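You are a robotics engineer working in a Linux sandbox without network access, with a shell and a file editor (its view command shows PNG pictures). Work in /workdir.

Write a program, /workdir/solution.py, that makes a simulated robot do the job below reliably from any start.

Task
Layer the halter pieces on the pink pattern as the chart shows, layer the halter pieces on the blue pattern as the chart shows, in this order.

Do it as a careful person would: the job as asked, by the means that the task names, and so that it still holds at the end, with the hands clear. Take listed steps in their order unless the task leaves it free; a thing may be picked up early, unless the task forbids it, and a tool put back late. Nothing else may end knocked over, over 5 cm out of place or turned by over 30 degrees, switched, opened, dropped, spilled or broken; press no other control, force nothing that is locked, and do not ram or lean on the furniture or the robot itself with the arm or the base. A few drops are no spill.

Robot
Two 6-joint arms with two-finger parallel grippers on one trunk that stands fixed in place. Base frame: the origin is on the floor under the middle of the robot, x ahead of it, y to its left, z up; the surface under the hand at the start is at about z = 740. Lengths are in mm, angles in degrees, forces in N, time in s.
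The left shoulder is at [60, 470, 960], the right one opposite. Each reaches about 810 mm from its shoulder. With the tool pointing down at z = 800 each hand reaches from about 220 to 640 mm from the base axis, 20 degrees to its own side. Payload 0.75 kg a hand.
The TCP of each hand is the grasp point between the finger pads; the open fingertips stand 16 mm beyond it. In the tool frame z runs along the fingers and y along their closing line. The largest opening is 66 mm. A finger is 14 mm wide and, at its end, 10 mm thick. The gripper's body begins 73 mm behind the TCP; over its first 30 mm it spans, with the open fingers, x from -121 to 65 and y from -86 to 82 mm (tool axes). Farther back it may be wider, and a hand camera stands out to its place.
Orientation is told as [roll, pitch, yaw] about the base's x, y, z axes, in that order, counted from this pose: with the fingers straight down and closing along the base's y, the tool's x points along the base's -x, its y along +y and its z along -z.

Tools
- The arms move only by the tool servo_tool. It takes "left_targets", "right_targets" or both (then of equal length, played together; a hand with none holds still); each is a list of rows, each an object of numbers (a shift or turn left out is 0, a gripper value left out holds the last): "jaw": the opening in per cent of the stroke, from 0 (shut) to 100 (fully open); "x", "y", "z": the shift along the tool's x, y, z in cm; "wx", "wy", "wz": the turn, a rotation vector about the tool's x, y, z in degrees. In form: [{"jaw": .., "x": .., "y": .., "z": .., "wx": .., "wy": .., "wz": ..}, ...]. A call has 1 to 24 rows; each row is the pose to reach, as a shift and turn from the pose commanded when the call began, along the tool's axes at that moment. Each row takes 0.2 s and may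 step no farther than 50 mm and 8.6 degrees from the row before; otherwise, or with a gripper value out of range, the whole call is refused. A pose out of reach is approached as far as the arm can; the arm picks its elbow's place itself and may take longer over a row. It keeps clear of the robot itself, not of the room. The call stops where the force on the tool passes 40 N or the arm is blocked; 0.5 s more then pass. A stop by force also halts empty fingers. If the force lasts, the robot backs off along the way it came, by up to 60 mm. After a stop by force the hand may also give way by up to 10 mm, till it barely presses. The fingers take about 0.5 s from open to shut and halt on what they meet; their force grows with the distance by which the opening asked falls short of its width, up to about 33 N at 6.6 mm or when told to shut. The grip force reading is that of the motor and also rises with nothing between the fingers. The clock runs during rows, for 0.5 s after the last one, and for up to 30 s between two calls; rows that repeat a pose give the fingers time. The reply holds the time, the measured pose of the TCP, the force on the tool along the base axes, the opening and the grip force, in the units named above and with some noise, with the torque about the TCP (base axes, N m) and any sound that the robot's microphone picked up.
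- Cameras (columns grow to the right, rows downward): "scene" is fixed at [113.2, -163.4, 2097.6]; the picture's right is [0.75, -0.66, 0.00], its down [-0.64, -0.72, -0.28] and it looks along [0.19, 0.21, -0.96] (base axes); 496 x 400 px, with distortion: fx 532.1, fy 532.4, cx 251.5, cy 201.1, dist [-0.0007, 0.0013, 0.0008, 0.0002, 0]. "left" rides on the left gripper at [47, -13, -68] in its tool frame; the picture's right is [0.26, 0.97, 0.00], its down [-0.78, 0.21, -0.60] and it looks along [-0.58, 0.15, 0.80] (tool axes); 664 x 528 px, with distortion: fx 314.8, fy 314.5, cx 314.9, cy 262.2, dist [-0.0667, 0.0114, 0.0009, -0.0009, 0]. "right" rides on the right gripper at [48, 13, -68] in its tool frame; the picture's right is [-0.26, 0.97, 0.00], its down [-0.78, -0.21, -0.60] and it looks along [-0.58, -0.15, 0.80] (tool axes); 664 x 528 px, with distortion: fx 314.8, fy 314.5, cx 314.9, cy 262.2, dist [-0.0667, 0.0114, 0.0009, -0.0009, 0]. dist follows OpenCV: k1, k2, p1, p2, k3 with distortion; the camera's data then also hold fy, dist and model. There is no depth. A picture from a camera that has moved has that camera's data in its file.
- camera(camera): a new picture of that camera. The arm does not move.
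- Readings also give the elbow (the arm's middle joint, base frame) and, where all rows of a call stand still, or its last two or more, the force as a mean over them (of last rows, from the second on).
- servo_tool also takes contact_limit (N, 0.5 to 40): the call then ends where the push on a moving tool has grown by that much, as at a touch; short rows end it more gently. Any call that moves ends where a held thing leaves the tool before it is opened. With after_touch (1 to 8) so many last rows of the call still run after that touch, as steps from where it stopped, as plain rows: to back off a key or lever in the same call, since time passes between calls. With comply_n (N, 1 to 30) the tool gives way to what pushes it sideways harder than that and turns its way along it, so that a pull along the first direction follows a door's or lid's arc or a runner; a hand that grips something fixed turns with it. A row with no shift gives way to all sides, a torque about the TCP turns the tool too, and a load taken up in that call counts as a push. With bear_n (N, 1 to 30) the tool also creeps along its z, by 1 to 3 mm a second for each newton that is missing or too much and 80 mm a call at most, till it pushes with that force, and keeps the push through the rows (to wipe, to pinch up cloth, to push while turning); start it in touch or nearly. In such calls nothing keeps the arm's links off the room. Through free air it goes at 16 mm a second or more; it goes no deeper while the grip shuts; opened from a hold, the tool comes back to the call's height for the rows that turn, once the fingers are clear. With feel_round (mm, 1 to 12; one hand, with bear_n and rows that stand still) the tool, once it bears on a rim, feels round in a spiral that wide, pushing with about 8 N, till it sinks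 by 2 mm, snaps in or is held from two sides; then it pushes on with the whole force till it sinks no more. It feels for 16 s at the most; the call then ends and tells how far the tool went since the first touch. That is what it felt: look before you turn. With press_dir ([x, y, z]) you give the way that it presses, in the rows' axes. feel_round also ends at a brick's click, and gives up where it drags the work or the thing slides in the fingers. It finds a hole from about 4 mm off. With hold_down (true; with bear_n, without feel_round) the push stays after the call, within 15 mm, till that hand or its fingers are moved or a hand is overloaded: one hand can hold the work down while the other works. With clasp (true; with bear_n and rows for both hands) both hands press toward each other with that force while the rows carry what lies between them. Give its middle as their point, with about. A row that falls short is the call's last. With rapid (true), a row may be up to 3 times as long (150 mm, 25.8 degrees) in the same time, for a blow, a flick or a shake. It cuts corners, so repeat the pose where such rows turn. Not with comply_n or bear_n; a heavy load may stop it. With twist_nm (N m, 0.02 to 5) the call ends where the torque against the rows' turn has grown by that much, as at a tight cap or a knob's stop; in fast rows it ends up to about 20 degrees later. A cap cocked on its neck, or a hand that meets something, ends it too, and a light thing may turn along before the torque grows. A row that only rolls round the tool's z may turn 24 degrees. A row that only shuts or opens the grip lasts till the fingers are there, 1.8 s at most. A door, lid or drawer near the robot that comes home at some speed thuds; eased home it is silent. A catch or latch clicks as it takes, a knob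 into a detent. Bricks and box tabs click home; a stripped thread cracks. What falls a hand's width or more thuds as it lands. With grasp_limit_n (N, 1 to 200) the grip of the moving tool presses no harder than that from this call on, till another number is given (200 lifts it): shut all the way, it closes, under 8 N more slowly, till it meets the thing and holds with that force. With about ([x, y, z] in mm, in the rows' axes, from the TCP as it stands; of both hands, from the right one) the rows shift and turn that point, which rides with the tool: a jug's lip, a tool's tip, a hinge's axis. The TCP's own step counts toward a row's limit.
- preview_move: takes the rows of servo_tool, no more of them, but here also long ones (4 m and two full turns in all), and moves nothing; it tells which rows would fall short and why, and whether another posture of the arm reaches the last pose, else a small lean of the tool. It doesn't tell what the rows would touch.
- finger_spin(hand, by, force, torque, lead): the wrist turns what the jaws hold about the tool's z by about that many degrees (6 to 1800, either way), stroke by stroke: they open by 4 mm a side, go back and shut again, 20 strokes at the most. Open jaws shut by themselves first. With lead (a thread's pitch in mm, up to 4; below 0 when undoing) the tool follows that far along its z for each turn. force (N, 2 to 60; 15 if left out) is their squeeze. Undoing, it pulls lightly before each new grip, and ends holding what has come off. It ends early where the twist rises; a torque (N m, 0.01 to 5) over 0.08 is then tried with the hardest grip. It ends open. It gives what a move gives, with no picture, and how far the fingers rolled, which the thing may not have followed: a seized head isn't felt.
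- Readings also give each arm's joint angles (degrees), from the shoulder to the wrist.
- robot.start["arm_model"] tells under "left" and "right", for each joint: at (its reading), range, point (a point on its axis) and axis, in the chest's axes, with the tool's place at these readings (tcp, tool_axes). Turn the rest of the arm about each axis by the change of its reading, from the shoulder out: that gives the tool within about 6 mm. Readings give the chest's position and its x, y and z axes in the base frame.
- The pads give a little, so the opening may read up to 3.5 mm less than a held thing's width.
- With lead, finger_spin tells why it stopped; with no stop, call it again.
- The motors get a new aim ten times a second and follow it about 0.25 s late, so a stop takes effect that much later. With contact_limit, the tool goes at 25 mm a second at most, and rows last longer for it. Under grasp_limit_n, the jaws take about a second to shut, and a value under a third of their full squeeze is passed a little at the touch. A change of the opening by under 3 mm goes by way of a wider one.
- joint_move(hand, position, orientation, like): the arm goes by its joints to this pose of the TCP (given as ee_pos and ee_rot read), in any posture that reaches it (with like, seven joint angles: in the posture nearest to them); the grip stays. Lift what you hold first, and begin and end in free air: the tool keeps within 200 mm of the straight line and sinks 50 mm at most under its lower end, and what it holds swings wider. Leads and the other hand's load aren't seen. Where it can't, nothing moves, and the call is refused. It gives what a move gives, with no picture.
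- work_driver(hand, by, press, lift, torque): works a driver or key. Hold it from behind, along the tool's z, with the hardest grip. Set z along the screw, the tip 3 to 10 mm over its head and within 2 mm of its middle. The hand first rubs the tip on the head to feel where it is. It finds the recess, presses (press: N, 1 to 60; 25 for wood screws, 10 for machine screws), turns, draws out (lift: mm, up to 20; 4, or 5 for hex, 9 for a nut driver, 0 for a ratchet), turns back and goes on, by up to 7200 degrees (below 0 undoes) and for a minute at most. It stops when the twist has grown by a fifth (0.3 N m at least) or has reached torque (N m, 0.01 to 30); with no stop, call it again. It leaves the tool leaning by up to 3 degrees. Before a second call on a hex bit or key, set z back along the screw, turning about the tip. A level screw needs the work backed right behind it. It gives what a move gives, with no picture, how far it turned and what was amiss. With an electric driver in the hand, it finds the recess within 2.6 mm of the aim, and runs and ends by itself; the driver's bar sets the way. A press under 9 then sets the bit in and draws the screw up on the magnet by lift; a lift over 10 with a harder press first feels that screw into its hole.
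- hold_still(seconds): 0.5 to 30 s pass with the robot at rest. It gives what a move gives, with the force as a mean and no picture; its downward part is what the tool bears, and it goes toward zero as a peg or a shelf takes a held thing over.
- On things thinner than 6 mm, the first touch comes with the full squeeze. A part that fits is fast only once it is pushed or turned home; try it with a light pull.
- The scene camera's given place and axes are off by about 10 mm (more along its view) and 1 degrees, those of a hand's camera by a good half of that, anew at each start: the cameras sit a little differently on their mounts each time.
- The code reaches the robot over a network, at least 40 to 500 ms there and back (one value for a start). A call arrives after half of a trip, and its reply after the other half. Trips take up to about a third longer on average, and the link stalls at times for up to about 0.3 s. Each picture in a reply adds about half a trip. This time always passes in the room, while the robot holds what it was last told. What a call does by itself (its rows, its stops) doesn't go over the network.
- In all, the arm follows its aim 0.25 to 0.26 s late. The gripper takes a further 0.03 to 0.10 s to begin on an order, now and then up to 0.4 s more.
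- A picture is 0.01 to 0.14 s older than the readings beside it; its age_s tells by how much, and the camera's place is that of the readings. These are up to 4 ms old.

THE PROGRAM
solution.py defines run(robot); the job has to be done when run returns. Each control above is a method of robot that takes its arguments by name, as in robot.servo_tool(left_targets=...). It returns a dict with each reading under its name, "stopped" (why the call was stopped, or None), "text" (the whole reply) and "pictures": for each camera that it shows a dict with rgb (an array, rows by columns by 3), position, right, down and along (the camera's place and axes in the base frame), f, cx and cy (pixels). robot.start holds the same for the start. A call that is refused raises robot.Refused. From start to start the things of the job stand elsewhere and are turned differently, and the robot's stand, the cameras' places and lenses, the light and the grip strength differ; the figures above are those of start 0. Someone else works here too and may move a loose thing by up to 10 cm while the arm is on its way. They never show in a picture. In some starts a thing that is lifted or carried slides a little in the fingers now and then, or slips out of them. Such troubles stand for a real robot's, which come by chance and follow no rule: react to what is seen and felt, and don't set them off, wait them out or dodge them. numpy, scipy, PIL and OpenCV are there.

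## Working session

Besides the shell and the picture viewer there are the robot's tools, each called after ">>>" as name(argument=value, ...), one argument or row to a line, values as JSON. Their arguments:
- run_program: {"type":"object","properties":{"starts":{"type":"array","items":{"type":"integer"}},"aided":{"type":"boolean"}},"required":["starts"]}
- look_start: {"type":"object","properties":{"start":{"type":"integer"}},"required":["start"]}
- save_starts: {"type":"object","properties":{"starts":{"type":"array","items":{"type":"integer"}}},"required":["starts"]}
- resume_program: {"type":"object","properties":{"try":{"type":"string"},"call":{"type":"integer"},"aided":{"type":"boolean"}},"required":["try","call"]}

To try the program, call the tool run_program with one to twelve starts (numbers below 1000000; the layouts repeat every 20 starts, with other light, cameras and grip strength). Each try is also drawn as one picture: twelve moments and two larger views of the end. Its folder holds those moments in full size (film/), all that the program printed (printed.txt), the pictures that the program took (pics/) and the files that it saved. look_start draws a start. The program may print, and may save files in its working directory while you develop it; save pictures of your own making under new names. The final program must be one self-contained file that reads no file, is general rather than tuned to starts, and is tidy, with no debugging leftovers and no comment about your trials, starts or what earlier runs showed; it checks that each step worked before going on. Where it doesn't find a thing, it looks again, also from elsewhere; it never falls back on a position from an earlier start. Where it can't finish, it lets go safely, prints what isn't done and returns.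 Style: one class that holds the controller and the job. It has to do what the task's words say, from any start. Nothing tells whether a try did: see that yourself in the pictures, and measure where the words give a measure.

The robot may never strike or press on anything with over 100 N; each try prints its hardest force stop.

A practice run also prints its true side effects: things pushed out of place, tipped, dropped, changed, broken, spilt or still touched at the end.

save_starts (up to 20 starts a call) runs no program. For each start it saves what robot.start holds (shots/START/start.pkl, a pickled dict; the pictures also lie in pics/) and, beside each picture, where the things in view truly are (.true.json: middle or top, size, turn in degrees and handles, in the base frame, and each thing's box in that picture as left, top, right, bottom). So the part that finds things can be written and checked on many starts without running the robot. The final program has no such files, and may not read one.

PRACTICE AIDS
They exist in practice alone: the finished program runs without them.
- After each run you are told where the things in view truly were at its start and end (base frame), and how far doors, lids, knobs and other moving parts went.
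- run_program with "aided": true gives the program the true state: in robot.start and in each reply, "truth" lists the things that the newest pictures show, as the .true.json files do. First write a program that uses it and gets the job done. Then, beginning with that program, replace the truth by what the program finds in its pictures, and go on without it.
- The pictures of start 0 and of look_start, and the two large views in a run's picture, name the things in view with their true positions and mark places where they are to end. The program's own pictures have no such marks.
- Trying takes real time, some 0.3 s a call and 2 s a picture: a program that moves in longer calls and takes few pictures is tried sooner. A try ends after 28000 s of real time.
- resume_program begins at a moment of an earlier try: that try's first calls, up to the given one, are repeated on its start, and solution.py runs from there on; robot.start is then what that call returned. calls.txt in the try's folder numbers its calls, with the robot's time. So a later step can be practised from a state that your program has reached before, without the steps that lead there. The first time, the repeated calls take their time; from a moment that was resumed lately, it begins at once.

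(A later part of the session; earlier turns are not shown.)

```bash
cd /workdir; cat dev/p3.py
```

```text
    # ---------------------------------------------------------------- taking hold

    def can_reach(self, arm, place, axes):
        q, miss = self.solve(arm, place, axes, arm.aim)
        if miss > 1:
            return False
        row = self.row(arm.command, *self.chain(arm, q)[:2], arm.jaw)
        return "fall short" not in self.robot.preview_move(**{arm.name + "_targets": [row]})["text"]

    def stances(self, arm, point, yaw):
        """Yaws and pitches in which the hand reaches a point of the mat, the most upright and square first."""
        yaw = self.wound(arm, point, yaw)
        choices = sorted(((skew, pitch) for skew in (0, 8, -8, 16, -16) for pitch in range(24, -40, -6)),
                         key=lambda choice: 1.3 * abs(choice[0]) + abs(choice[1]))
        return [(yaw + skew, pitch) for skew, pitch in np.radians(choices)
                if self.stretch(arm, raised(point, MAT_Z), tool_axes(yaw + skew, pitch)) < REACH - 5]

    def land(self, arm, point, axes, floor=MAT_Z):
        """Lowers the fingertips till they bear lightly on the mat."""
        self.move(arm, raised(point, floor + 14), axes, step=20)
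        self.settle(arm, 1.5, 1)
        for height in (8, 3.5):
            self.move(arm, raised(point, floor + height), axes, step=4)
        force = arm.name + "_wrist_force"
        free, give = self.state[force][2], np.clip((self.outward(arm, point)[0] / 330) ** 2, 0.6, 2.5)
        for _ in range(14):
            place, turn = self.tip_pose(arm)
            step = max(0.7 * (place[2] - floor - 0.5), give)
            arm.aim = arm.aim + self.solve(arm, place - step * UP, turn, arm.q)[0] - arm.q
            stopped = self.send(arm, [(*self.led(arm), arm.jaw)])
            height = self.tip_pose(arm)[0][2]
            if place[2] - height > 0.5 * step and height > floor + 1.5:
                free = self.state[force][2]
            if stopped or (self.state[force][2] - free > 4 and place[2] - height < 0.3 * step):
                return

    def stack_under(self, point):
        """The stack that open fingers at a point would come down on, if any."""
        for stack in self.stacks.values():
            border = placed(OUTLINE * SIZES[stack.colour], stack.pose).astype(np.float32)
            if cv2.pointPolygonTest(border, tuple(map(float, point)), True) > -6:
                return stack
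        return None

    def pinch(self, arm, thing, station, facing=1, corner=0):
        """Takes a piece by a corner, with a finger on the mat to either side, so that it rises between them.

        The hand faces the way the corner points, or with facing -1 the other way. Returns where it grips the piece.
        """
        soft, pose = thing.kind != "cup", joined(thing.pose, CORNERS[corner])
        apex, ahead = placed(APEX * SIZES[thing.kind], pose), turned([1, 0], pose[2])
        distance, bearing = self.outward(arm, apex)
        creep = turned([np.interp(distance, [400, 560, 660], [0.5, 2, 5]), 0], bearing)
        stances = self.stances(arm, apex - station * ahead, pose[2] + (facing < 0) * np.pi)
        if not stances:
            raise GiveUp(f"the {thing.kind} piece is out of reach")
        self.cross(arm, np.r_[max(apex[0], STAND_X + 70), apex[1], 860, stances[0]], jaw=48 if soft else STROKE, rest=0)
        for stance in stances:
            axes = tool_axes(*stance)
            edge = 6 * axes[:2, 2] @ ahead  # a leaning fingertip meets the cloth with its edge
            point = apex - (station - edge) * ahead - creep
            if self.can_reach(arm, raised(point, MAT_Z - 1), axes):
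                break
        else:
            raise GiveUp(f"the {thing.kind} piece lies too near the robot")
        self.travel(arm, np.r_[max(point[0], STAND_X + 50), point[1], 830, stance], np.r_[point, 789, stance], rest=0)

        stack = self.stack_under(point)
        if stack is None:
            self.land(arm, point, axes)
            miss = within(self.tip_pose(arm)[0][:2] - point - 0.6 * creep, np.r_[0, 0, pose[2]])
            if abs(miss[0]) > 2 or abs(miss[1]) > 3.5:
                point = point - 0.8 * turned(miss, pose[2])
                self.land(arm, point, axes)
        else:
            self.move(arm, raised(point + creep, self.top_of(stack) + 8), axes, step=10)
            self.move(arm, raised(point + creep, self.top_of(stack) + 1), axes, step=3)
            self.settle(arm)
        for count in range(5):
            self.grip(arm, 0, grasp_limit_n=200 if soft else 10)
            if count and self.state[arm.name + "_grasp_force"] > (14 if soft else 7):
                break
        place = self.tip_pose(arm)[0]
        stopped = self.move(arm, place + 14 * UP, axes, step=6)
        depth = (apex - place[:2]) @ ahead + edge
        if stopped or depth < 4 or self.state[arm.name + "_opening"] < 0.8:
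            self.move(arm, place + 4 * UP, axes, step=6)
            self.let_go(arm)
            raise GiveUp(f"the fingers got no firm hold of the {thing.kind} piece")
        arm.load, self.plan[thing.blob] = thing.kind, list(TONES).index("mat")
        return SimpleNamespace(at=within(place[:2], pose), skew=wrap(stance[0] - pose[2]), pitch=stance[1],
                               height=place[2] - (self.top_of(stack) if stack else MAT_Z))

    def let_go(self, arm, opening=30.0, forward=6.0, rise=45.0):
        """Opens, and draws the fingers up and a little the way the hand faces."""
        arm.load = None
        self.grip(arm, opening)
        away = raised(turned([forward, 0], arm.turn[0]), rise)
        self.travel(arm, np.r_[self.aimed(arm)[0] + away, arm.turn], step=12, rest=0)

    # ---------------------------------------------------------------- towing the gold

    @staticmethod
    def bent_track(start, bend, radius, run):
        """The poses of a piece that is towed round a bend and then straight on."""
        arc = radius * abs(bend)
        way = np.linspace(0, arc + run, 13)
        headings = start[2] + bend * np.minimum(way / max(arc, 1), 1)
        middle = (headings[1:] + headings[:-1]) / 2
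        steps = np.diff(way)[:, None] * np.column_stack([np.cos(middle), np.sin(middle)])
        return trailing(placed(AXLE, start) + np.vstack([[0, 0], np.cumsum(steps, axis=0)]), headings)

    @staticmethod
    def smooth_track(start, end):
        """The poses of a piece that is towed along a curve which runs out straight into a pose."""
        span = np.linalg.norm(placed(AXLE, end) - placed(AXLE, start))
        knots = np.array([placed(AXLE + [span * share, 0], pose)
                          for share, pose in ((0, start), (0.22, start), (-0.55, end), (-0.3, end), (0, end))])
        t = np.linspace(0, 1, 19)[:, None]
        for _ in range(4):
            ahead = np.diff(knots, axis=-2)
            knots = knots[..., :-1, :] + t[..., None] * ahead
        return trailing(knots[:, 0], np.unwrap(np.r_[start[2], np.arctan2(ahead[:, 0, 1], ahead[:, 0, 0])])[1:])

    def room_for(self, piece):
        """How far each cell of the plan is from anything but bare mat and from any other piece; the mat's bounds."""
        own = ndimage.binary_dilation(piece.blob, iterations=3)
        taken = np.any([thing.blob for kind in LAYERS for thing in self.things(kind)], axis=0) & ~own
        bare, free = (ndimage.distance_transform_edt(area) * PLAN_CELL for area in (self.shows("mat") | own, ~taken))
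        low, high = np.percentile(self.cells[bare > 4], [0.2, 99.8], axis=0) + [[-6], [6]]
        return SimpleNamespace(bare=bare, free=free, low=low, high=high)

    @staticmethod
    def lack(distances, points, wanted):
        """The share of the room wanted round some points that is missing."""
        cells = np.moveaxis((points - PLAN_CORNER) / PLAN_CELL, -1, 0)
        return np.mean(np.clip(1 - ndimage.map_coordinates(distances, cells, order=1) / wanted, 0, 1), axis=-1)

    def rate(self, room, corner, track, flip=False):
        """A tow by a corner with the hand that suits it best, the pose in which it leaves the piece, and its cost."""
        last = joined(track[-1], [-2 * APEX[0] - FLIP_GAIN, 0, np.pi]) if flip else track[-1]
        swept = along(BODY, np.vstack([track, last]))
        grip, hands = placed(APEX, track[0]), along(np.array([[TOW_LEAD, 0]]), track)[:, 0]
        cost = (900 * self.lack(room.free, swept[-1], 10) + 1200 * self.lack(room.free, swept, 6).max()
                + 300 * self.lack(room.bare, placed(FINGER_ROOM, track[0]), 10)
                + 20 * np.abs(swept - np.clip(swept, room.low, room.high)).sum(2).mean(1).max()
                + 8 * max(min(STAND_X + 36, hands[0, 0]) - hands[:, 0].min(), 0)
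                + 4 * max(STAND_X + 25 + 45 * abs(np.sin(track[0, 2])) - grip[0], 0))
        points = np.vstack([grip, hands, placed(APEX, last) if flip else hands[-1]])
        headings, options = np.r_[track[0, 2], track[:, 2], track[-1, 2]], []
        for arm in self.arms.values():
            x, y = (points - arm.points[1, :2]).T
            distance = np.hypot(x, y)
            strain = (0.8 * max(distance[0] - 550, 0) + flip * 0.5 * max(distance[-1] - 570, 0)
                      + 2 * max(distance.max() - 640, 0) + 2 * max(190 - distance.min(), 0))
            for facing in (1, -1):
                twist = np.abs(np.unwrap(wrap(headings + (facing < 0) * np.pi - np.arctan2(y, x))))
                if twist[0] < WRIST_TURN - 0.1 and twist.max() < WRIST_TURN + 0.2:
                    options.append((strain + 3 * twist.max() + 200 * max(twist.max() - WRIST_TURN, 0) + 25 * (facing < 0 and not flip), arm.name, facing))
        strain, hand, facing = min(options, default=(np.inf, HANDS[0], 1))
        return SimpleNamespace(arm=self.arms[hand], facing=facing, corner=corner, track=track, flip=flip, home=False,
                               result=joined(last, inverse(CORNERS[-corner if flip else corner])), cost=cost + strain)

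    def way_home(self, room, pose, stack):
        """The best tow from a pose onto a stack. Only a long and nearly straight one brings a piece in line."""
        tows = []
        for corner in (1, -1):
            track = self.smooth_track(joined(pose, CORNERS[corner]), joined(stack.pose, CORNERS[corner]))
            steps = np.linalg.norm(np.diff(along(AXLE[None], track)[:, 0], axis=0), axis=1) + 1e-3
            curvature = np.abs(np.diff(track[:, 2]) / steps).max()
            tow = self.rate(room, corner, track) if curvature < 1 / 25 else SimpleNamespace(cost=np.inf)
            tow.cost += 8000 * max(curvature - 1 / 300, 0) + 0.6 * max(170 - steps.sum(), 0) + 0.05 * steps.sum()
            tow.home = True
            tows.append(tow)
        return min(tows, key=lambda tow: tow.cost)

    def next_tow(self, piece, stack):
        """Tows a piece home if it can; else turns it over or shifts it, to where it has a good way home."""
        room, flip = self.room_for(piece), piece.face == "glitter"
        best = SimpleNamespace(cost=np.inf) if flip else self.way_home(room, piece.pose, stack)
        if best.cost < FAIR_TOW:
            return best
        tows = []
        for corner in (0, 1, -1):
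            for bend, radius, run in itertools.product(np.radians(np.arange(-108, 109, 12)), (70, 140, 280), range(0, 280, 20)):
                if radius * abs(bend) + run < 300 and (bend or radius == 70):
                    tow = self.rate(room, corner, self.bent_track(joined(piece.pose, CORNERS[corner]), bend, radius, run), flip)
                    tow.cost += 25 * abs(bend) + 0.03 * run + (0 if flip else FAIR_TOW)
                    tows.append(tow)
        for tow in sorted(tows, key=lambda tow: tow.cost):
            if tow.cost > best.cost:
                break
            tow.cost += self.way_home(room, tow.result, stack).cost
            best = min(best, tow, key=lambda tow: tow.cost)
        if best.cost == np.inf:
            raise GiveUp("there is no way to tow the gold piece")
        return best

    def tow(self, piece, tow, stack):
        """Drags a piece by a lifted corner, turns it like a page if it is to be turned, and lets the corner fall."""
        arm, track = tow.arm, tow.track
        self.park(self.other(arm))
        hold = self.pinch(arm, piece, station=7.0, facing=tow.facing, corner=tow.corner)
        yaw, pitch, _ = arm.turn
        yaw -= wrap(yaw - track[0, 2] - (tow.facing < 0) * np.pi) + track[0, 2]
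        height = TOW_HEIGHT if not tow.home else self.choice("height", HOME_HEIGHT)
        lead = hold.at[0] - slack(height)
        shares = np.linspace(0, 1, len(track))
        floors = MAT_Z + tow.home * (PATTERN_Z - MAT_Z) * np.minimum(2 * shares, 1)
        last = 0.0 if not tow.home else pitch + tow.facing * self.choice("lean", 0.0)
        self.travel(arm, *[np.r_[placed([lead, hold.at[1]], pose), floor + height, yaw + pose[2], pitch + (last - pitch) * min(1.5 * share, 1)]
                           for pose, floor, share in zip(track, floors, shares)][::2], step=11, rest=2)
        end = track[-1]
        if tow.flip:
            arc = ((-30, 68, 0.25), (30, 62, 0.75), (60, 45, 1), (85, 28, 1))
            self.travel(arm, *[np.r_[placed(-APEX - [past, 0], end), MAT_Z + z, yaw + end[2], -tow.facing * FLIP_PITCH * share]
                               for past, z, share in arc], step=10)
            self.let_go(arm, opening=50, forward=-30 * tow.facing, rise=42)
        elif tow.home:
            self.settle(arm)
            self.let_go(arm, opening=16, forward=0)
        else:
            self.travel(arm, np.r_[placed([hold.at[0] - slack(HOME_HEIGHT), 0], end), MAT_Z + HOME_HEIGHT, arm.turn], step=8)
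            self.let_go(arm, opening=16, forward=0)

    def choice(self, name, value):
        return value

    # ---------------------------------------------------------------- laying

    def find_stack(self, view, stack):
        """Finds a stack again by its top, in case it has been moved."""
        self.draw_plan(view)
        found = self.things(LAYERS[stack.layers - 1] if stack.layers else stack.colour)
        top = min(found, key=lambda thing: np.linalg.norm(thing.middle - stack.pose[:2]), default=None)
        if top is not None and np.linalg.norm(top.middle - stack.pose[:2]) < 130:
            self.fit_thing(view, top, stack.pose[2], self.top_of(stack))
            if top.fit > 0.6 and (not stack.layers or np.linalg.norm(top.pose[:2] - stack.pose[:2]) > 12):
                stack.pose = top.pose

    def watch(self, arm, stack):
        """Sets the other hand's camera beside a stack. Returns a function that takes a view from there."""
        eye = self.other(arm)
        x, y = placed([-74, -152 * arm.side], stack.pose)
        forward = max(STAND_X + 60 - x, 0)
        self.cross(eye, [x + forward, y, 941, 0, forward / 150, arm.side * np.radians(35)], jaw=STROKE, rest=2)
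        first = self.look(eye)
        self.find_stack(first, stack)
        return lambda: self.view_of(eye, self.robot.camera(camera=eye.name)["pictures"][eye.name], first.place, first.axes)

    @staticmethod
    def worst_miss(pose, stack):
        return np.linalg.norm(within(placed(OUTLINE, pose), stack.pose) - OUTLINE, axis=1).max()

    def draw_in(self, arm, hold, stack):
        """Spreads a hanging piece by dragging it over the stand's top, and draws it from there toward the stack."""
        def on_axis(x, z, pitch=0.0):
            y = stack.pose[1] + (x - stack.pose[0]) * np.tan(stack.pose[2])
            return np.array([x, y, z, stack.pose[2] + hold.skew, pitch])

        self.travel(arm, on_axis(STAND_X + 90, CARRY_Z), on_axis(STAND_X + 75, STAND_Z + 94), step=20, rest=0)
        self.travel(arm, on_axis(STAND_X + 40, STAND_Z + 60), on_axis(STAND_X - 60, STAND_Z + 60), step=10)
        take_view = self.watch(arm, stack)

        # The piece's base must leave the stand before its middle lies down, so the hand stays higher for a near stack.
        pitch, home = max(hold.pitch, np.radians(-12)), placed(hold.at, stack.pose)[0]
        high = np.interp(home, [STAND_X + 170, STAND_X + 215], [22, 0])
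        self.travel(arm, on_axis(STAND_X + 5, STAND_Z + 58), on_axis(STAND_X + 45, STAND_Z + 32),
                    on_axis(STAND_X + 75, STAND_Z - 13 + high), on_axis(STAND_X + 130, STAND_Z - 37 + high, pitch),
                    on_axis(max(home - 52 - slack(self.lay_height), STAND_X + 147),
                            self.top_of(stack) + max(self.lay_height, 9 + high * 0.7), pitch), step=9, rest=2)
        return take_view

    def steer(self, arm, hold, face, stack, take_view):
        """Drags a piece home on a stack, swinging the hand out to bring its base in line. Returns its last fit."""
        floor, grip = self.top_of(stack), np.array([hold.at[0] + 3, 0])
        length, home = grip[0] - AXLE[0], AXLE[0] - 1.2
        axle = within(self.tip_pose(arm)[0][:2], stack.pose) * [1, 0] - [length, 0]
        rests = [32, 18, 8, 2, 0, 0]
        while True:
            tip = self.tip_pose(arm)[0]
            way = tip[:2] - placed(axle, stack.pose)
            angle, lift = np.arctan2(way[1], way[0]), tip[2] - floor
            guess = np.r_[tip[:2] - turned([hold.at[0] - slack(lift), 0], angle), angle]
            found = self.fit_held(take_view(), face, stack, guess, lift)
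            axle, held = within([placed(AXLE, found.pose), placed(grip, found.pose)], stack.pose)
            short = home - axle[0]
            rests = [rest for rest in rests if rest < max(short - 3, 1)]
            if not rests or found.fit < 0.2 or (len(rests) == 1 and short < 1 and abs(held[1]) < 1):
                return found
            rest = rests.pop(0)
            swing = np.clip(-axle[1] * (length / max(short - 4, 8) - 0.5), -22, 22) if rest > 2 else 0.0
            lead = np.sqrt(length ** 2 - (swing - axle[1]) ** 2)
            first, last = axle[0] + np.clip(short - rest, 0, 3), max(home - rest, axle[0])
            height = max(self.lay_height, 9) if rest > 2 else self.lay_height
            stops = [np.r_[tip[:2] + turned([x + lead + slack(lift) - slack(z), swing] - held, stack.pose[2]), floor + z, arm.turn]
                     for x, z in ((first, (lift + height) / 2), (last, height))]
            self.travel(arm, *stops, step=5, rest=2)

    def lay(self, arm, piece, stack):
        """Takes a piece of cloth to a stack, and lets go only when it lies flat and in place there."""
        hold = self.pinch(arm, piece, station=8.0)
        self.lay_height = self.choice("lay", 5.0)
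        for allowed in (3.2, 3.8, 4.5, 6.0):
            place, (yaw, pitch, _) = self.aimed(arm)[0], arm.turn
            peel = ((15, 21, 1), (40, 71, 0.7), (60, CARRY_Z - place[2], 0.3))
            self.travel(arm, *[np.r_[place + raised(turned([-back, 0], yaw - hold.skew), rise), yaw, pitch * share]
                               for back, rise, share in peel], step=14, rest=0)
            found = self.steer(arm, hold, piece.face, stack, self.draw_in(arm, hold, stack))
            if found.fit > 0.5 and found.filled > 0.85 and self.worst_miss(found.pose, stack) < allowed:
                break
        self.let_go(arm, forward=0)

    def set_cup(self, arm, cup, stack):
        """Carries the cup level, and sets it down in the middle of a stack."""
        size, hold = SIZES["cup"], self.pinch(arm, cup, station=10.0)
        self.travel(arm, np.r_[self.aimed(arm)[0][:2], 850, arm.turn], step=15, rest=0)
        take_view = self.watch(arm, stack)
        goal = np.r_[placed(0.7 * (1 - size) * CENTROID, stack.pose), stack.pose[2]]
        floor = self.top_of(stack) + hold.height
        stop = np.r_[placed(hold.at, goal), floor + 7, goal[2] + hold.skew, hold.pitch]
        self.travel(arm, stop + [0, 0, 850 - stop[2], 0, 0], stop + [0, 0, 25, 0, 0], step=25, rest=0)
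        self.travel(arm, stop, step=6, rest=2)
        self.settle(arm)
        z = self.tip_pose(arm)[0][2] - hold.height + 2
        found = self.fit_outline(take_view(), "cup", size, goal, lambda *_: z, spans=(14, 7, 3, 2, 2), part=0.7)
        self.travel(arm, stop - [0, 0, 3, 0, 0], step=3)
        self.let_go(arm, opening=60, forward=0)

    # ---------------------------------------------------------------- the job

    def choose(self, kind, stack):
        """The loose thing of a kind that belongs to a stack: as many as are needed, and of them the nearest to it."""
        others = [other for other in self.stacks.values() if other is not stack and kind in LAYERS[other.layers:]]
        for _ in range(2):
            found = self.loose(kind)[:1 + len(others)]
            if len(found) > len(others):
                break
            self.survey()
        if not found:
            raise GiveUp(f"no loose {kind} piece is to be seen")
        return min(found, key=lambda thing: np.linalg.norm(thing.middle - stack.pose[:2])
                   - sum(np.linalg.norm(thing.middle - other.pose[:2]) for other in others))

    def lies_on(self, arm, kind, stack):
        """Looks whether a piece lies flat and in place on top of a stack."""
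        view = self.look_at(arm, placed(CENTROID, stack.pose))
        size, z = SIZES[kind], self.top_of(stack) + CLOTH_THICKNESS
        goal = np.r_[placed(0.7 * (1 - size) * CENTROID, stack.pose), stack.pose[2]]
        found = self.fit_outline(view, FACES[kind][-1], size, goal, lambda *_: z)
        miss = np.linalg.norm(placed(OUTLINE * size, found.pose) - placed(OUTLINE * size, goal), axis=1).max()
        return found.fit > 0.45 and miss < (12 if kind == "cup" else 8)

    def add_layer(self, stack):
        kind = LAYERS[stack.layers]
        near, heading, trouble = self.choose(kind, stack).middle, stack.pose[2], None
        for _ in range(6):
            home = placed(APEX, stack.pose)
            try:
                piece = self.locate(kind, near, heading)
                near, heading = piece.middle, piece.pose[2]
                if kind == "gold":
                    tow = self.next_tow(piece, stack)
                    self.tow(piece, tow, stack)
                    arm, near, heading = tow.arm, placed(CENTROID, tow.result), tow.result[2]
                    if not tow.home:
                        continue
                else:
                    arm = self.nearest_arm(placed(APEX * SIZES[kind], piece.pose), home)
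                    self.park(self.other(arm))
                    (self.set_cup if kind == "cup" else self.lay)(arm, piece, stack)
                if self.lies_on(arm, kind, stack):
                    stack.layers += 1
                    return
                trouble = "it did not come to lie flat and in place"
            except GiveUp as reason:
                trouble = reason
                self.free_hands()
                self.survey()
            near = self.choose(kind, stack).middle
        raise GiveUp(trouble or "it would not turn over")

    def free_hands(self):
        """Sets down what a hand still holds, over the mat, and takes both hands out of the way."""
        for arm in sorted(self.arms.values(), key=lambda arm: not arm.load):
            self.start_afresh(arm)
            if arm.load and self.state[arm.name + "_opening"] > 0.6:
                x, y = np.maximum(self.aimed(arm)[0][:2], [STAND_X + 130, -np.inf])
                self.cross(arm, np.r_[x, y, 900, arm.turn], rest=0)
                self.travel(arm, np.r_[x + 40, y, 830], np.r_[x + 110, y, 790], step=15)
            if arm.load or arm.jaw < 20:
                self.let_go(arm)
            self.park(arm)

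    def run(self):
        try:
            self.survey(first=True)
            for colour in PATTERNS:
                pattern = self.locate(colour, self.choose_pattern(colour).middle)
                self.stacks[colour] = SimpleNamespace(colour=colour, pose=pattern.pose, layers=0)
            for stack in self.stacks.values():
                while stack.layers < len(LAYERS):
                    self.add_layer(stack)
        except (GiveUp, self.robot.Refused) as reason:
            print(f"Stopped: {reason}.")
        try:
            self.free_hands()
        except (GiveUp, self.robot.Refused) as reason:
            print(f"The hands may not be clear: {reason}.")
        for colour in PATTERNS:
            missing = LAYERS[self.stacks[colour].layers if colour in self.stacks else 0:]
            print(f"Not done on the {colour} pattern: {', '.join(missing)}." if missing else f"The {colour} pattern is layered.")

    def choose_pattern(self, colour):
        if not self.loose(colour):
            self.survey()
        if not self.loose(colour):
            raise GiveUp(f"the {colour} pattern is not to be seen")
        return self.loose(colour)[0]


def run(robot):
    HalterJob(robot).run()
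```

```bash
cd /workdir; cat dev/dbg.py; cat dev/e21.py
```

```text
# ======== development layer
import pickle, time, traceback
np.set_printoptions(precision=1, suppress=True, linewidth=170)
_log = open('log.txt', 'w')
def log(*a): _log.write(' '.join(str(x) for x in a) + '\n'); _log.flush()
PAL = np.array([[60,120,60],[0,215,255],[0,128,128],[255,255,255],[150,190,240],[40,40,40],[200,100,255],[255,150,60],[128,0,128]], np.uint8)
class Spy:
    def __init__(s, robot): s.r = robot; s.start = robot.start; s.truth = robot.start.get('truth'); s.Refused = robot.Refused
    def camera(s, **k):
        r = s.r.camera(**k); s.truth = r.get('truth'); return r
    def __getattr__(s, n): return getattr(s.r, n)
deg = lambda a: round(float(np.degrees(a)), 1)
LIMIT = 800
class Dbg(HalterJob):
    n = 0; cur = None; lands = 0
    def t(s): return int(s.state['time_s'])
    def keep(s, view, tag, **more):
        s.n += 1; cv2.imwrite(f'x_{s.n:03d}_{tag}_{view.arm.name}.png', view.picture['rgb'][:, :, ::-1])
        pic = {k: v for k, v in view.picture.items() if k != 'rgb'}
        pickle.dump(dict(pic=pic, place=view.place, axes=view.axes, hand=view.arm.name, shift=view.arm.expected[21:], truth=s.robot.truth, stacks={k: vars(v).copy() for k, v in s.stacks.items()}, **more), open(f'x_{s.n:03d}_{tag}_{view.arm.name}.pkl', 'wb'))
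    def plan_pic(s, tag): s.n += 1; cv2.imwrite(f'p_{s.n:03d}_{tag}.png', PAL[s.plan][::-1, ::-1]); np.save(f'p_{s.n:03d}_{tag}.npy', s.plan.astype(np.int8))
    def true(s, name, near):
        ts = [x for x in s.robot.truth or [] if name in x['name']]
        return min(ts, key=lambda x: np.linalg.norm(np.array(x['centre'][:2]) - near)) if ts else None
    def send(s, arm, poses, **o):
        r = super().send(arm, poses, **o)
        if 'out of reach' in s.state['text']: log('  SHORT', s.state['text'].split('out of reach')[1].split('\n')[0][35:200])
        if r: log('  STOP', arm.name, s.t(), r[:130], s.tip_pose(arm)[0])
        return r
    def grip(s, arm, opening, **o):
        super().grip(arm, opening, **o); s.gs = getattr(s, 'gs', 0) + bool(s.state['stopped'])
        if s.state['stopped'] and 'passed its limit at 40' not in s.state['stopped']: log('  GRIPSTOP', s.state['stopped'][:120])
    def survey(s, first=False):
        super().survey(first); s.plan_pic('survey')
        log('survey', s.t(), [len(a.sightings) for a in s.arms.values()], [a.expected[15:17] for a in s.arms.values()], ' '.join(f"{k[:4]}{len(s.loose(k))}" for k in SIZES))
    def look_at(s, *a, **k): s.cur = super().look_at(*a, **k); return s.cur
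    def locate(s, kind, near, heading=0.0, arm=None):
        n0 = s.t()
        if n0 > LIMIT: raise TimeoutError
        try: t = super().locate(kind, near, heading, arm)
        finally: s.keep(s.cur, 'see' + kind)
        log(f' see {t.face} {s.cur.arm.name[0]} {t.pose[:2]} {deg(t.pose[2])} fit {t.fit:.2f} {t.filled:.2f} t{n0}'); return t
    def pinch(s, arm, thing, station, facing=1, corner=0):
        s.gs = 0; s.lands = 0; h = super().pinch(arm, thing, station, facing, corner)
        log(f"  pinch {arm.name[0]} {h.at - APEX*SIZES[thing.kind]} h {h.height:.1f} pitch {deg(h.pitch)} skew {deg(wrap(h.skew, np.pi))} o {s.state[arm.name + '_opening']} lands {s.lands} stops {s.gs}"); return h
    def land(s, *a): s.lands += 1; super().land(*a)
    def next_tow(s, piece, stack):
        t = super().next_tow(piece, stack); s.plan_pic('lane'); tr = t.track
        log('  tow', 'home' if t.home else 'flip' if t.flip else 'shift', t.arm.name[0], 'corner', t.corner, 'facing', t.facing, 'bend', deg(tr[-1][2] - tr[0][2]), 'cost', round(t.cost), 'to', t.result[:2], deg(wrap(t.result[2]))); return t
    def tow(s, piece, tow, stack):
        s.towed = tow; super().tow(piece, tow, stack)
    def let_go(s, arm, *a, **k):
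        if arm.load == 'gold': s.keep(s.look(arm), 'release', tip=s.tip_pose(arm)); log('  release miss', s.tip_pose(arm)[0] - s.aimed(arm)[0], 'o', s.state[arm.name + '_opening'])
        super().let_go(arm, *a, **k)
    def draw_in(s, *a):
        s.trail = []; return super().draw_in(*a)
    def fit_held(s, view, face, stack, guess, lift):
        f = super().fit_held(view, face, stack, guess, lift); s.keep(view, 'held' + face, guess=guess, lift=lift, face=face, colour=stack.colour)
        a, g = within([placed(AXLE, f.pose), placed([70, 0], f.pose)], stack.pose); s.trail.append(f"{a[0] + 45:.0f}/{a[1]:+.1f}/{g[1]:+.0f} f{f.fit*100:.0f},{f.filled*100:.0f}"); return f
    def steer(s, arm, hold, face, stack, take_view):
        try: f = super().steer(arm, hold, face, stack, take_view)
        finally: log('  steer', ' | '.join(s.trail))
        log(f"  held {within(f.pose[:2], stack.pose)} {deg(f.pose[2] - stack.pose[2])} worst {s.worst_miss(f.pose, stack):.1f}"); return f
    def find_stack(s, view, stack):
        p = stack.pose.copy(); super().find_stack(view, stack); s.keep(view, 'back')
        if (p != stack.pose).any(): log('  stack moved', stack.pose[:2] - p[:2], deg(stack.pose[2] - p[2]))
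    def fit_outline(s, view, face, size, *a, **k):
        s.last = super().fit_outline(view, face, size, *a, **k)
        if k.get('part') == 0.7: s.keep(view, 'heldcup', z=a[1](0, 0), goal=a[0]); log(f"  cupheld {within(s.last.pose[:2], a[0])} {deg(s.last.pose[2] - a[0][2])} f {s.last.fit:.2f} {s.last.filled:.2f}")
        return s.last
    def lies_on(s, arm, kind, stack):
        ok = super().lies_on(arm, kind, stack); f = s.last; s.keep(s.cur, 'done' + kind); t = s.true(kind, stack.pose[:2]); p = s.true(stack.colour, stack.pose[:2])
        tr = f"true {np.array(t['centre'][:2]) - p['centre'][:2] + [17, 0]} top {t['top_z']}" if t and p else ''
        if kind == 'gold':
            c = CORNERS[s.towed.corner]; got = joined(f.pose, c); tr += f" axle {within(placed(AXLE, got), s.towed.track[-1]) - AXLE} corner {within(placed(APEX, got), s.towed.track[-1]) - APEX}"
        log(f"RESULT {stack.colour} {kind} {ok} {within(f.pose[:2], stack.pose)} {deg(f.pose[2] - stack.pose[2])} f {f.fit:.2f} {f.filled:.2f} {tr} t{s.t()}"); return ok
    def free_hands(s):
        e = traceback.format_exc()
        if 'GiveUp' in e or 'Dropped' in e: log('TROUBLE', e.strip().split('\n')[-1][-170:])
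        super().free_hands()
def run(robot):
    try: Dbg(Spy(robot)).run()
    except Exception: log(traceback.format_exc()[-900:])


class Ex(Dbg):
    def pick(s, name, values):
        v = values[s.rng.integers(len(values))]; s.picks.append(f'{name} {v}'); return v
    def choice(s, name, value): return {'height': 36.0}.get(name, value)
    def lies_on(s, arm, kind, stack):
        s.ok = super().lies_on(arm, kind, stack); return True
    def rub(s, arm, point, yaw, opening, shift, turn, floor):
        mode = s.pick('mode', ['own', 'own', 'bear']); s.park(s.other(arm))
        stance = s.stances(arm, point, yaw)[0]; axes = tool_axes(*stance); F = arm.name + '_wrist_force'
        s.cross(arm, np.r_[point, 830, stance], jaw=opening, rest=0); s.travel(arm, np.r_[point, floor + 30, stance], rest=0)
        n = int(max(np.linalg.norm(shift) / 3, abs(turn) / 0.03)) + 2
        if mode == 'own':
            s.land(arm, point, axes, floor); extra = s.pick('extra', [0, 1, 2.5]); f0 = s.state[F][2]
            p0, a0 = s.tip_pose(arm); at, ax = s.aimed(arm); at = at - extra * UP
            s.follow(arm, [(at + raised(shift, 0) * k / n, rotation(UP * turn * k / n) @ ax) for k in range(n + 1)], rest=1, touching=True)
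        else:
            s.move(arm, raised(point, floor + 10), axes, step=10); s.settle(arm, 1, 2); s.move(arm, raised(point, floor + 2), axes, step=3, touching=True)
            N = s.pick('N', [1, 3, 6]); s.send(arm, [(*arm.command, arm.jaw)] * 4, bear_n=N); f0 = s.state[F][2]
            p0, a0 = s.tip_pose(arm); at, ax = s.aimed(arm)
            s.follow(arm, [(at + raised(shift, 0) * k / n, rotation(UP * turn * k / n) @ ax) for k in range(1, n + 1)], rest=1, touching=True, bear_n=N)
        p1, a1 = s.tip_pose(arm); f1 = s.state[F]
        s.keep(s.view_of(arm, s.robot.camera(camera=arm.name)['pictures'][arm.name], *s.camera_pose(arm, arm.q)), 'rub')
        at, ax = s.aimed(arm); s.follow(arm, [(np.r_[p1[:2], at[2] + dz], a1) for dz in (2, 6, 12, 25, 45)], rest=1, touching=True)
        if mode == 'bear':
            tcp, ax = s.chain(arm, arm.aim)[:2]; rot = Rotation.from_matrix(ax @ DOWNWARD).as_euler('xyz', degrees=True)
            s.note(s.robot.joint_move(hand=arm.name, position=tcp.tolist(), orientation=rot.tolist(), like=s.state[arm.name + '_joint angles'])); arm.command = tcp, ax
        arm.turn = np.r_[stance[0] + turn, stance[1], 0]
        log('  rub', *s.picks, f'z {p0[2] - floor:.1f} {p1[2] - floor:.1f} F {f0} {f1} want {shift} {deg(turn)} hand {(p1 - p0)[:2]} {deg(rotvec(a1 @ a0.T)[2])}'); s.picks = []
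        return p0[:2]
    def corners(s, view, face, pose, z):
        g = np.arange(-120, 120.1, 1.0); cells = pose[:2] + np.stack(np.meshgrid(g, g, indexing='ij'), -1)
        pixels, clear = s.pixels_of(view, raised(cells, z)); tones = sample(view.tones, pixels)[..., :3]
        names = list(TONES); d = np.linalg.norm((tones[..., None, :] - np.array(list(TONES.values()))[:, :3]) / TONE_SPREAD[:3], axis=-1)
        mask = ndimage.binary_opening((d.argmin(-1) == names.index(face)) & clear, iterations=1); lab = ndimage.label(mask)[0]
        pts = cells[lab == np.bincount(lab.ravel())[1:].argmax() + 1]; out = []
        for c in (0, 1, -1):
            cp = joined(pose, CORNERS[c]); loc = within(pts, cp); out.append(loc[loc[:, 0] > loc[:, 0].max() - 2].mean(0) + [2.2, 0] - APEX)
        return np.array(out)
    def run(s):
        s.rng = np.random.default_rng(int(s.robot.start['pictures']['left']['rgb'].sum())); s.picks = []
        s.survey(first=True)
        pattern = s.locate('pink', s.choose_pattern('pink').middle); stack = s.stacks['pink'] = SimpleNamespace(colour='pink', pose=pattern.pose, layers=0)
        s.stacks['blue'] = SimpleNamespace(colour='blue', pose=pattern.pose - [0, 346, 0], layers=0)
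        try:
            gold = max(s.loose('gold'), key=lambda t: -t.middle[1]); piece = s.locate('gold', gold.middle, np.pi)
            for k in range(3):
                arm = s.nearest_arm(piece.middle); shift = np.array([[-16.0, 0], [0, 14], [6, -12]][k]); turn = [0, 0.1, -0.1][k]
                at = s.rub(arm, placed(CENTROID, piece.pose) + 0.8 * shift, 0.0, s.pick('open', [30, 62]), shift, turn, MAT_Z + 1.4)
                new = s.locate('gold', piece.middle + shift, piece.pose[2])
                log(f"MAT moved {placed(within(at, piece.pose), new.pose) - at} {deg(wrap(new.pose[2] - piece.pose[2]))} fit {new.fit:.2f} top {s.true('gold', new.middle)['top_z']}"); piece = new
        except GiveUp as e: log('gave up', e); s.free_hands()
        try:
            s.add_layer(stack); stack.layers = 0; arm = s.arms['left']
            for k in range(5):
                view = s.look_at(arm, placed(CENTROID, stack.pose)); s.keep(view, 'stack'); miss = s.corners(view, 'plain', stack.pose, PATTERN_Z + 1.4)
                t, p = s.true('gold', stack.pose[:2]), s.true('pink', stack.pose[:2])
                log(f"PAT corners {miss.round().astype(int).tolist()} true {np.array(t['centre'][:2]) - p['centre'][:2] + [17, 0]} top {t['top_z']} pattern {p['centre'][:2]} {p['yaw']}")
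                if k == 4: break
                c = int(np.argmax(np.linalg.norm(miss, axis=1) - miss[:, 0])); cp = joined(stack.pose, CORNERS[c]); m = miss[c] if np.linalg.norm(miss[c]) > 3 else np.array([-6.0, 0])
                s.picks.append(f'corner {c}')
                s.rub(arm, placed(APEX + miss[c] - [26, 0], cp), wrap(cp[2], np.pi), s.pick('open', [2, 16]), -turned(m, cp[2]), 0.0, PATTERN_Z + 1.4)
        except GiveUp as e: log('gave up', e)
        s.free_hands()
LIMIT = 450
def run(robot):
    try: Ex(Spy(robot)).run()
    except Exception: log(traceback.format_exc()[-900:])
```

```bash
cd /workdir; for d in runs/026_start*; do echo == $d; grep -E "rub|PAT|RESULT|gave|TROUB|STOP" $d/log.txt | sed -n '4,$p' | cut -c1-170; done | head -120
```

```text
== runs/026_start0
RESULT pink gold False [-3.7 -0.9] -3.6 f 0.33 0.51 true [ 2. -5.] top 774.0 axle [ 1.9 -1. ] corner [ 1.7 -8.6] t192
PAT corners [[-5, -5], [-9, 6], [-4, 16]] true [ 2. -5.] top 774.0 pattern [362.0, 293.0] -90.0
  rub corner 2 open 2 mode own extra 0 z 0.4 0.6 F 10.1 [10.6, -6.6, -6.6] want [-15.5   5.5] 0.0 hand [-13.5   4.5] -0.1
PAT corners [[-6, -9], [-6, 6], [4, 2]] true [-3. -6.] top 760.0 pattern [362.0, 293.0] -90.0
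  rub corner 0 open 2 mode own extra 1 z 0.0 0.0 F 10.3 [-12.1, 1.9, 6.9] want [6.  9.1] 0.0 hand [7.1 6. ] -0.1
PAT corners [[3, -2], [-7, 0], [-2, 8]] true [ 4. -3.] top 758.0 pattern [362.0, 293.0] -90.0
  STOP left 247 stopped in row 6 (left hand): the force on the tool passed its limit at 40 N (the readings are from after the stop); the commanded [318.8 339.8 755.3]
  rub corner 1 open 2 mode own extra 2.5 z -1.5 0.9 F 13.2 [-3.8, 2.4, 2.5] want [-3.9  6.3] 0.0 hand [0.7 0.5] 0.1
PAT corners [[-44, 78], [16, -64], [-57, -41]] true [-19.   9.] top 916.0 pattern [362.0, 293.0] -90.0
  rub corner 0 open 16 mode bear N 6 z -1.9 -2.0 F 16.5 [-11.3, 9.8, 7.0] want [ 43.9 -77.5] 0.0 hand [ 43.2 -73.8] -0.6
PAT corners [[-36, 75], [19, -60], [-71, -47]] true [-9. 47.] top 913.0 pattern [359.0, 263.0] -106.0
== runs/026_start1
  GRIPSTOP stopped in row 1 (left hand): the force on the tool passed its limit at 45 N (the readings are from after the stop); the
RESULT pink gold True [ 0.5 -2.5] 3.4 f 0.50 0.81 true [ 0. -4.] top 766.0 axle [2.8 0.3] corner [2.5 7.5] t206
PAT corners [[-5, 0], [-5, 8], [0, 10]] true [ 0. -4.] top 766.0 pattern [312.0, 143.0] -90.0
  rub corner 1 open 16 mode own extra 2.5 z -1.0 0.4 F 13.5 [4.6, -6.9, 1.5] want [3.9 8.6] 0.0 hand [6.8 4.9] 0.1
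PAT corners [[6, -97], [-103, 13], [3, 64]] true [  4. -52.] top 906.0 pattern [312.0, 143.0] -90.0
  rub corner 1 open 2 mode own extra 2.5 z 0.2 0.4 F 9.6 [7.2, -11.5, 0.1] want [-43.8  94.7] 0.0 hand [-39.2  89.8] 0.8
PAT corners [[-3, -84], [-120, -39], [17, 37]] true [  9. -54.] top 912.0 pattern [312.0, 144.0] -90.0
  rub corner 1 open 2 mode bear N 6 z -0.4 0.2 F 10.9 [9.4, -11.0, 12.9] want [-97.1  80.2] 0.0 hand [-83.   68.1] 1.0
PAT corners [[-5, -93], [-89, 0], [3, 8]] true [  8. -51.] top 899.0 pattern [308.0, 147.0] -89.0
  rub corner 1 open 2 mode bear N 3 z 0.5 0.1 F 9.9 [6.4, -12.8, 10.9] want [-47.4  75.4] 0.0 hand [-39.7  64.3] 0.2
PAT corners [[-10, -82], [-96, -3], [4, 20]] true [ 10. -58.] top 905.0 pattern [307.0, 149.0] -90.0
== runs/026_start12
  rub open 30 mode own extra 2.5 z -0.4 0.9 F 8.2 [2.4, -2.1, 0.8] want [  6 -12] -5.7 hand [ 0.7 -1.4] 0.0
gave up the gold piece is not where it was
TROUBLE <run_path>.GiveUp: the gold piece is not where it was
RESULT pink gold False [ 2.5 -4.5] -2.9 f 0.15 0.39 true [ -6. -18.] top 777.0 axle [1.8 5.8] corner [ 1.6 -0.3] t475
PAT corners [[-18, -34], [-20, 9], [11, -14]] true [ -6. -18.] top 777.0 pattern [312.0, 243.0] -90.0
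  rub corner 0 open 2 mode bear N 3 z 0.3 0.0 F 12.2 [2.7, -12.9, 10.2] want [18.1 34.3] 0.0 hand [18.5 20.7] -0.2
PAT corners [[4, -10], [-19, -8], [-13, 6]] true [14. -4.] top 777.0 pattern [314.0, 244.0] -90.0
  rub corner 1 open 2 mode bear N 3 z 0.3 0.1 F 7.1 [10.4, -7.4, 2.8] want [-17.1  11.2] 0.0 hand [-5.7  3.5] 0.6
PAT corners [[4, -9], [-15, -7], [-13, 4]] true [13. -3.] top 776.0 pattern [313.0, 244.0] -90.0
  rub corner 1 open 16 mode own extra 1 z 0.1 0.5 F 11.3 [10.2, -7.8, -5.0] want [-13.5   8.9] 0.0 hand [-7.7  4.8] -0.0
PAT corners [[2, -4], [-8, -4], [-12, 7]] true [10. -1.] top 773.0 pattern [313.0, 244.0] -90.0
  rub corner 2 open 16 mode own extra 0 z 0.2 0.3 F 10.4 [8.2, -6.7, 3.9] want [-12.   -6.2] 0.0 hand [-6.8 -6.2] 0.2
PAT corners [[-2, -12], [-11, 1], [-1, 10]] true [ 6. -9.] top 771.0 pattern [313.0, 244.0] -90.0
== runs/026_start15
RESULT pink gold False [ 2.2 -5.8] 1.3 f 0.81 1.00 true [ 2. -7.] top 758.0 axle [4.1 4.4] corner [4.1 7.2] t207
PAT corners [[0, -6], [-8, 5], [4, 7]] true [ 2. -7.] top 758.0 pattern [362.0, 243.0] -90.0
  STOP left 225 stopped in row 6 (left hand): the force on the tool passed its limit at 40 N (the readings are from after the stop); the commanded [311.7 283.4 755.3]
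  rub corner 1 open 2 mode own extra 0 z -1.8 0.9 F 11.9 [1.0, 1.0, 2.6] want [0.2 9.4] 0.0 hand [2.  0.3] 0.3
PAT corners [[-17, -7], [-50, -28], [-35, 65]] true [  2. -33.] top 904.0 pattern [363.0, 242.0] -90.0
  rub corner 2 open 16 mode own extra 0 z -1.7 -1.4 F 13.3 [11.3, -8.3, 0.8] want [-73.5   4.4] 0.0 hand [-68.7   2.8] -0.3
PAT corners [[-16, -18], [-42, -25], [-36, 59]] true [ 50. -37.] top 906.0 pattern [313.0, 247.0] -94.0
  STOP left 260 stopped in row 6 (left hand): the held thing left the tool; the commanded pose is now the measured one [350.7 206.8 868. ]
  rub corner 2 open 2 mode own extra 1 z -1.2 -1.1 F 9.3 [8.9, -8.3, -0.5] want [-68.7   0.9] 0.0 hand [-66.8   0.2] -0.3
PAT corners [[-19, -75], [-115, -22], [9, 74]] true [ 52. -68.] top 908.0 pattern [313.0, 247.0] -94.0
  rub corner 1 open 2 mode bear N 3 z -1.0 -3.4 F 9.1 [12.4, -12.8, 10.6] want [-79.8  85.3] 0.0 hand [-63.4  73.4] -0.0
PAT corners [[-36, -52], [-109, 23], [5, 78]] true [ 34. -34.] top 887.0 pattern [332.0, 212.0] -132.0
== runs/026_start2
RESULT pink gold False [-0.5 -0.4] 0.3 f 0.27 0.51 true [2. 0.] top 771.0 axle [ 0.7 -0.4] corner [0.7 0.4] t184
PAT corners [[-4, 2], [-4, 3], [-4, 12]] true [2. 0.] top 771.0 pattern [312.0, 293.0] -90.0
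  rub corner 2 open 16 mode own extra 1 z 0.5 0.7 F 12.2 [11.9, -8.7, -1.8] want [-12.    2.9] 0.0 hand [-6.6 -0.9] 0.4
PAT corners [[-6, -1], [-4, 6], [-1, 9]] true [-1. -2.] top 770.0 pattern [312.0, 293.0] -90.0
  STOP left 220 stopped in row 6 (left hand): the force on the tool passed its limit at 44 N (the readings are from after the stop); the commanded [262.3 335.1 754.5]
  rub corner 1 open 2 mode own extra 2.5 z -1.0 0.1 F 11.3 [4.5, 0.7, 5.7] want [2.9 7.1] 0.0 hand [3.4 0.7] -0.1
PAT corners [[1, 5], [-5, 5], [0, 9]] true [ 1. -1.] top 758.0 pattern [313.0, 292.0] -90.0
  STOP left 242 stopped in row 2 (left hand): the force on the tool passed its limit at 40 N (the readings are from after the stop); the commanded [262.8 335.2 755.1]
  rub corner 1 open 16 mode own extra 0 z -1.1 -1.2 F 12.9 [0.3, -15.7, 7.8] want [1.9 7.1] 0.0 hand [0.9 1.1] -0.3
PAT corners [[-1, 6], [-5, 3], [-1, 6]] true [0. 0.] top 758.0 pattern [313.0, 292.0] -90.0
  rub corner 1 open 2 mode own extra 1 z 0.2 0.1 F 13.8 [4.4, -7.2, 7.5] want [0.2 5.7] 0.0 hand [2.5 1.9] 0.2
PAT corners [[2, 6], [-5, 0], [-4, 7]] true [3. 1.] top 758.0 pattern [313.0, 292.0] -90.0
== runs/026_start3
RESULT pink gold False [-0.9 -0.7] 0.3 f 0.29 0.46 true [-1. -1.] top 770.0 axle [ 1.1 -0.5] corner [1.1 0.2] t208
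PAT corners [[-7, 0], [-3, 8], [-2, 9]] true [-1. -1.] top 770.0 pattern [312.0, 143.0] -90.0
  rub corner 0 open 2 mode own extra 2.5 z -0.9 -1.1 F 13.0 [-20.6, 15.0, 15.7] want [ 7.  -0.4] 0.0 hand [ 0.6 -0.3] -0.5
PAT corners [[-1, -77], [-98, -9], [22, 55]] true [ 20. -75.] top 771.0 pattern [315.0, 143.0] -89.0
  rub corner 1 open 16 mode bear N 3 z 0.4 0.2 F 10.0 [10.7, -11.8, 12.8] want [-59.7  78.1] 0.0 hand [-47.7  61.7] 0.5
PAT corners [[-46, -66], [-22, 0], [11, -10]] true [-21. -32.] top 770.0 pattern [313.0, 146.0] -89.0
  rub corner 0 open 16 mode own extra 2.5 z 0.2 0.5 F 9.7 [8.3, -14.1, 0.4] want [45.9 66. ] 0.0 hand [43.7 60.3] -0.1
PAT corners [[1, -10], [-10, -22], [-28, 16]] true [14.  1.] top 779.0 pattern [314.0, 147.0] -89.0
  rub corner 2 open 16 mode own extra 2.5 z 1.0 0.6 F 9.5 [9.7, -5.8, 12.1] want [-28.5 -14.9] 0.0 hand [-20.  -14.3] 0.7
PAT corners [[-14, -8], [-8, 19], [-8, 6]] true [ -7. -11.] top 776.0 pattern [314.0, 147.0] -89.0
== runs/026_start4
RESULT pink gold False [-0.4 -1.2] 0.8 f 0.31 0.60 true [ 1. -2.] top 770.0 axle [ 1.4 -0.1] corner [1.4 1.5] t219
PAT corners [[-4, -1], [-5, 6], [-5, 13]] true [ 1. -2.] top 770.0 pattern [312.0, 143.0] -90.0
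  rub corner 2 open 16 mode own extra 1 z -0.2 -0.0 F 11.3 [9.3, -12.6, -1.9] want [-13.2   3. ] 0.0 hand [-6.9  0.9] 0.6
PAT corners [[-3, 1], [-7, 11], [3, 11]] true [ 0. -6.] top 760.0 pattern [312.0, 143.0] -90.0
  rub corner 1 open 2 mode bear N 1 z 0.8 0.2 F 5.1 [6.8, -10.9, -6.4] want [ 5.7 12. ] 0.0 hand [6.4 9.6] 0.1
PAT corners [[-1, 1], [-4, 2], [-1, 5]] true [ 1. -2.] top 758.0 pattern [312.0, 143.0] -90.0
  rub corner 1 open 2 mode own extra 2.5 z -1.9 -2.0 F 11.8 [3.8, -11.8, 4.1] want [0.1 4.4] 0.0 hand [0.1 0.1] 0.3
PAT corners [[-46, -71], [-112, 16], [5, 46]] true [-13. -53.] top 909.0 pattern [312.0, 143.0] -90.0
  rub corner 1 open 16 mode own extra 2.5 z 2.3 0.8 F 15.0 [6.3, -13.2, 1.6] want [-46.3 102.9] 0.0 hand [-42.2  95.2] 0.4
PAT corners [[-38, -70], [-113, 4], [2, 44]] true [-13. -56.] top 910.0 pattern [311.0, 145.0] -90.0
== runs/026_start5
RESULT pink gold False [ 1.4 -1.9] -2.1 f 0.14 0.45 true [  2. -18.] top 756.0 axle [0.3 3.1] corner [ 0.2 -1.4] t196
PAT corners [[-2, -25], [-18, 0], [12, 3]] true [  2. -18.] top 756.0 pattern [312.0, 143.0] -90.0
  rub corner 1 open 16 mode bear N 6 z -0.7 -0.7 F 16.1 [8.4, -11.0, 11.1] want [-9.6 15.5] 0.0 hand [-2.7  6. ] -0.1
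PAT corners [[-1, -22], [-14, -1], [11, 0]] true [  1. -14.] top 757.0 pattern [312.0, 143.0] -90.0
  STOP left 227 stopped in row 6 (left hand): the force on the tool passed its limit at 40 N (the readings are from after the stop); the commanded [271.8 186.1 754.2]
  rub corner 1 open 16 mode bear N 3 z -1.9 -0.2 F 8.8 [-5.5, 7.8, 2.1] want [-8.3 11.1] 0.0 hand [-0.6  1.4] -0.1
PAT corners [[-2, -21], [-14, -1], [9, -4]] true [  0. -13.] top 757.0 pattern [312.0, 143.0] -90.0
  rub corner 1 open 16 mode bear N 3 z -0.2 -0.7 F 5.9 [7.4, -10.5, 7.9] want [-7.9 11.4] 0.0 hand [-2.3  4.2] -0.1
PAT corners [[-4, -18], [-10, -1], [8, -7]] true [ -2. -10.] top 757.0 pattern [312.0, 143.0] -90.0
  rub corner 0 open 16 mode bear N 1 z 2.0 -0.2 F 3.3 [7.3, -13.4, 2.4] want [ 4.2 18.1] 0.0 hand [ 2.3 14.5] 0.1
PAT corners [[-1, -3], [-5, -2], [-1, -1]] true [ 1. -3.] top 757.0 pattern [312.0, 144.0] -90.0
```

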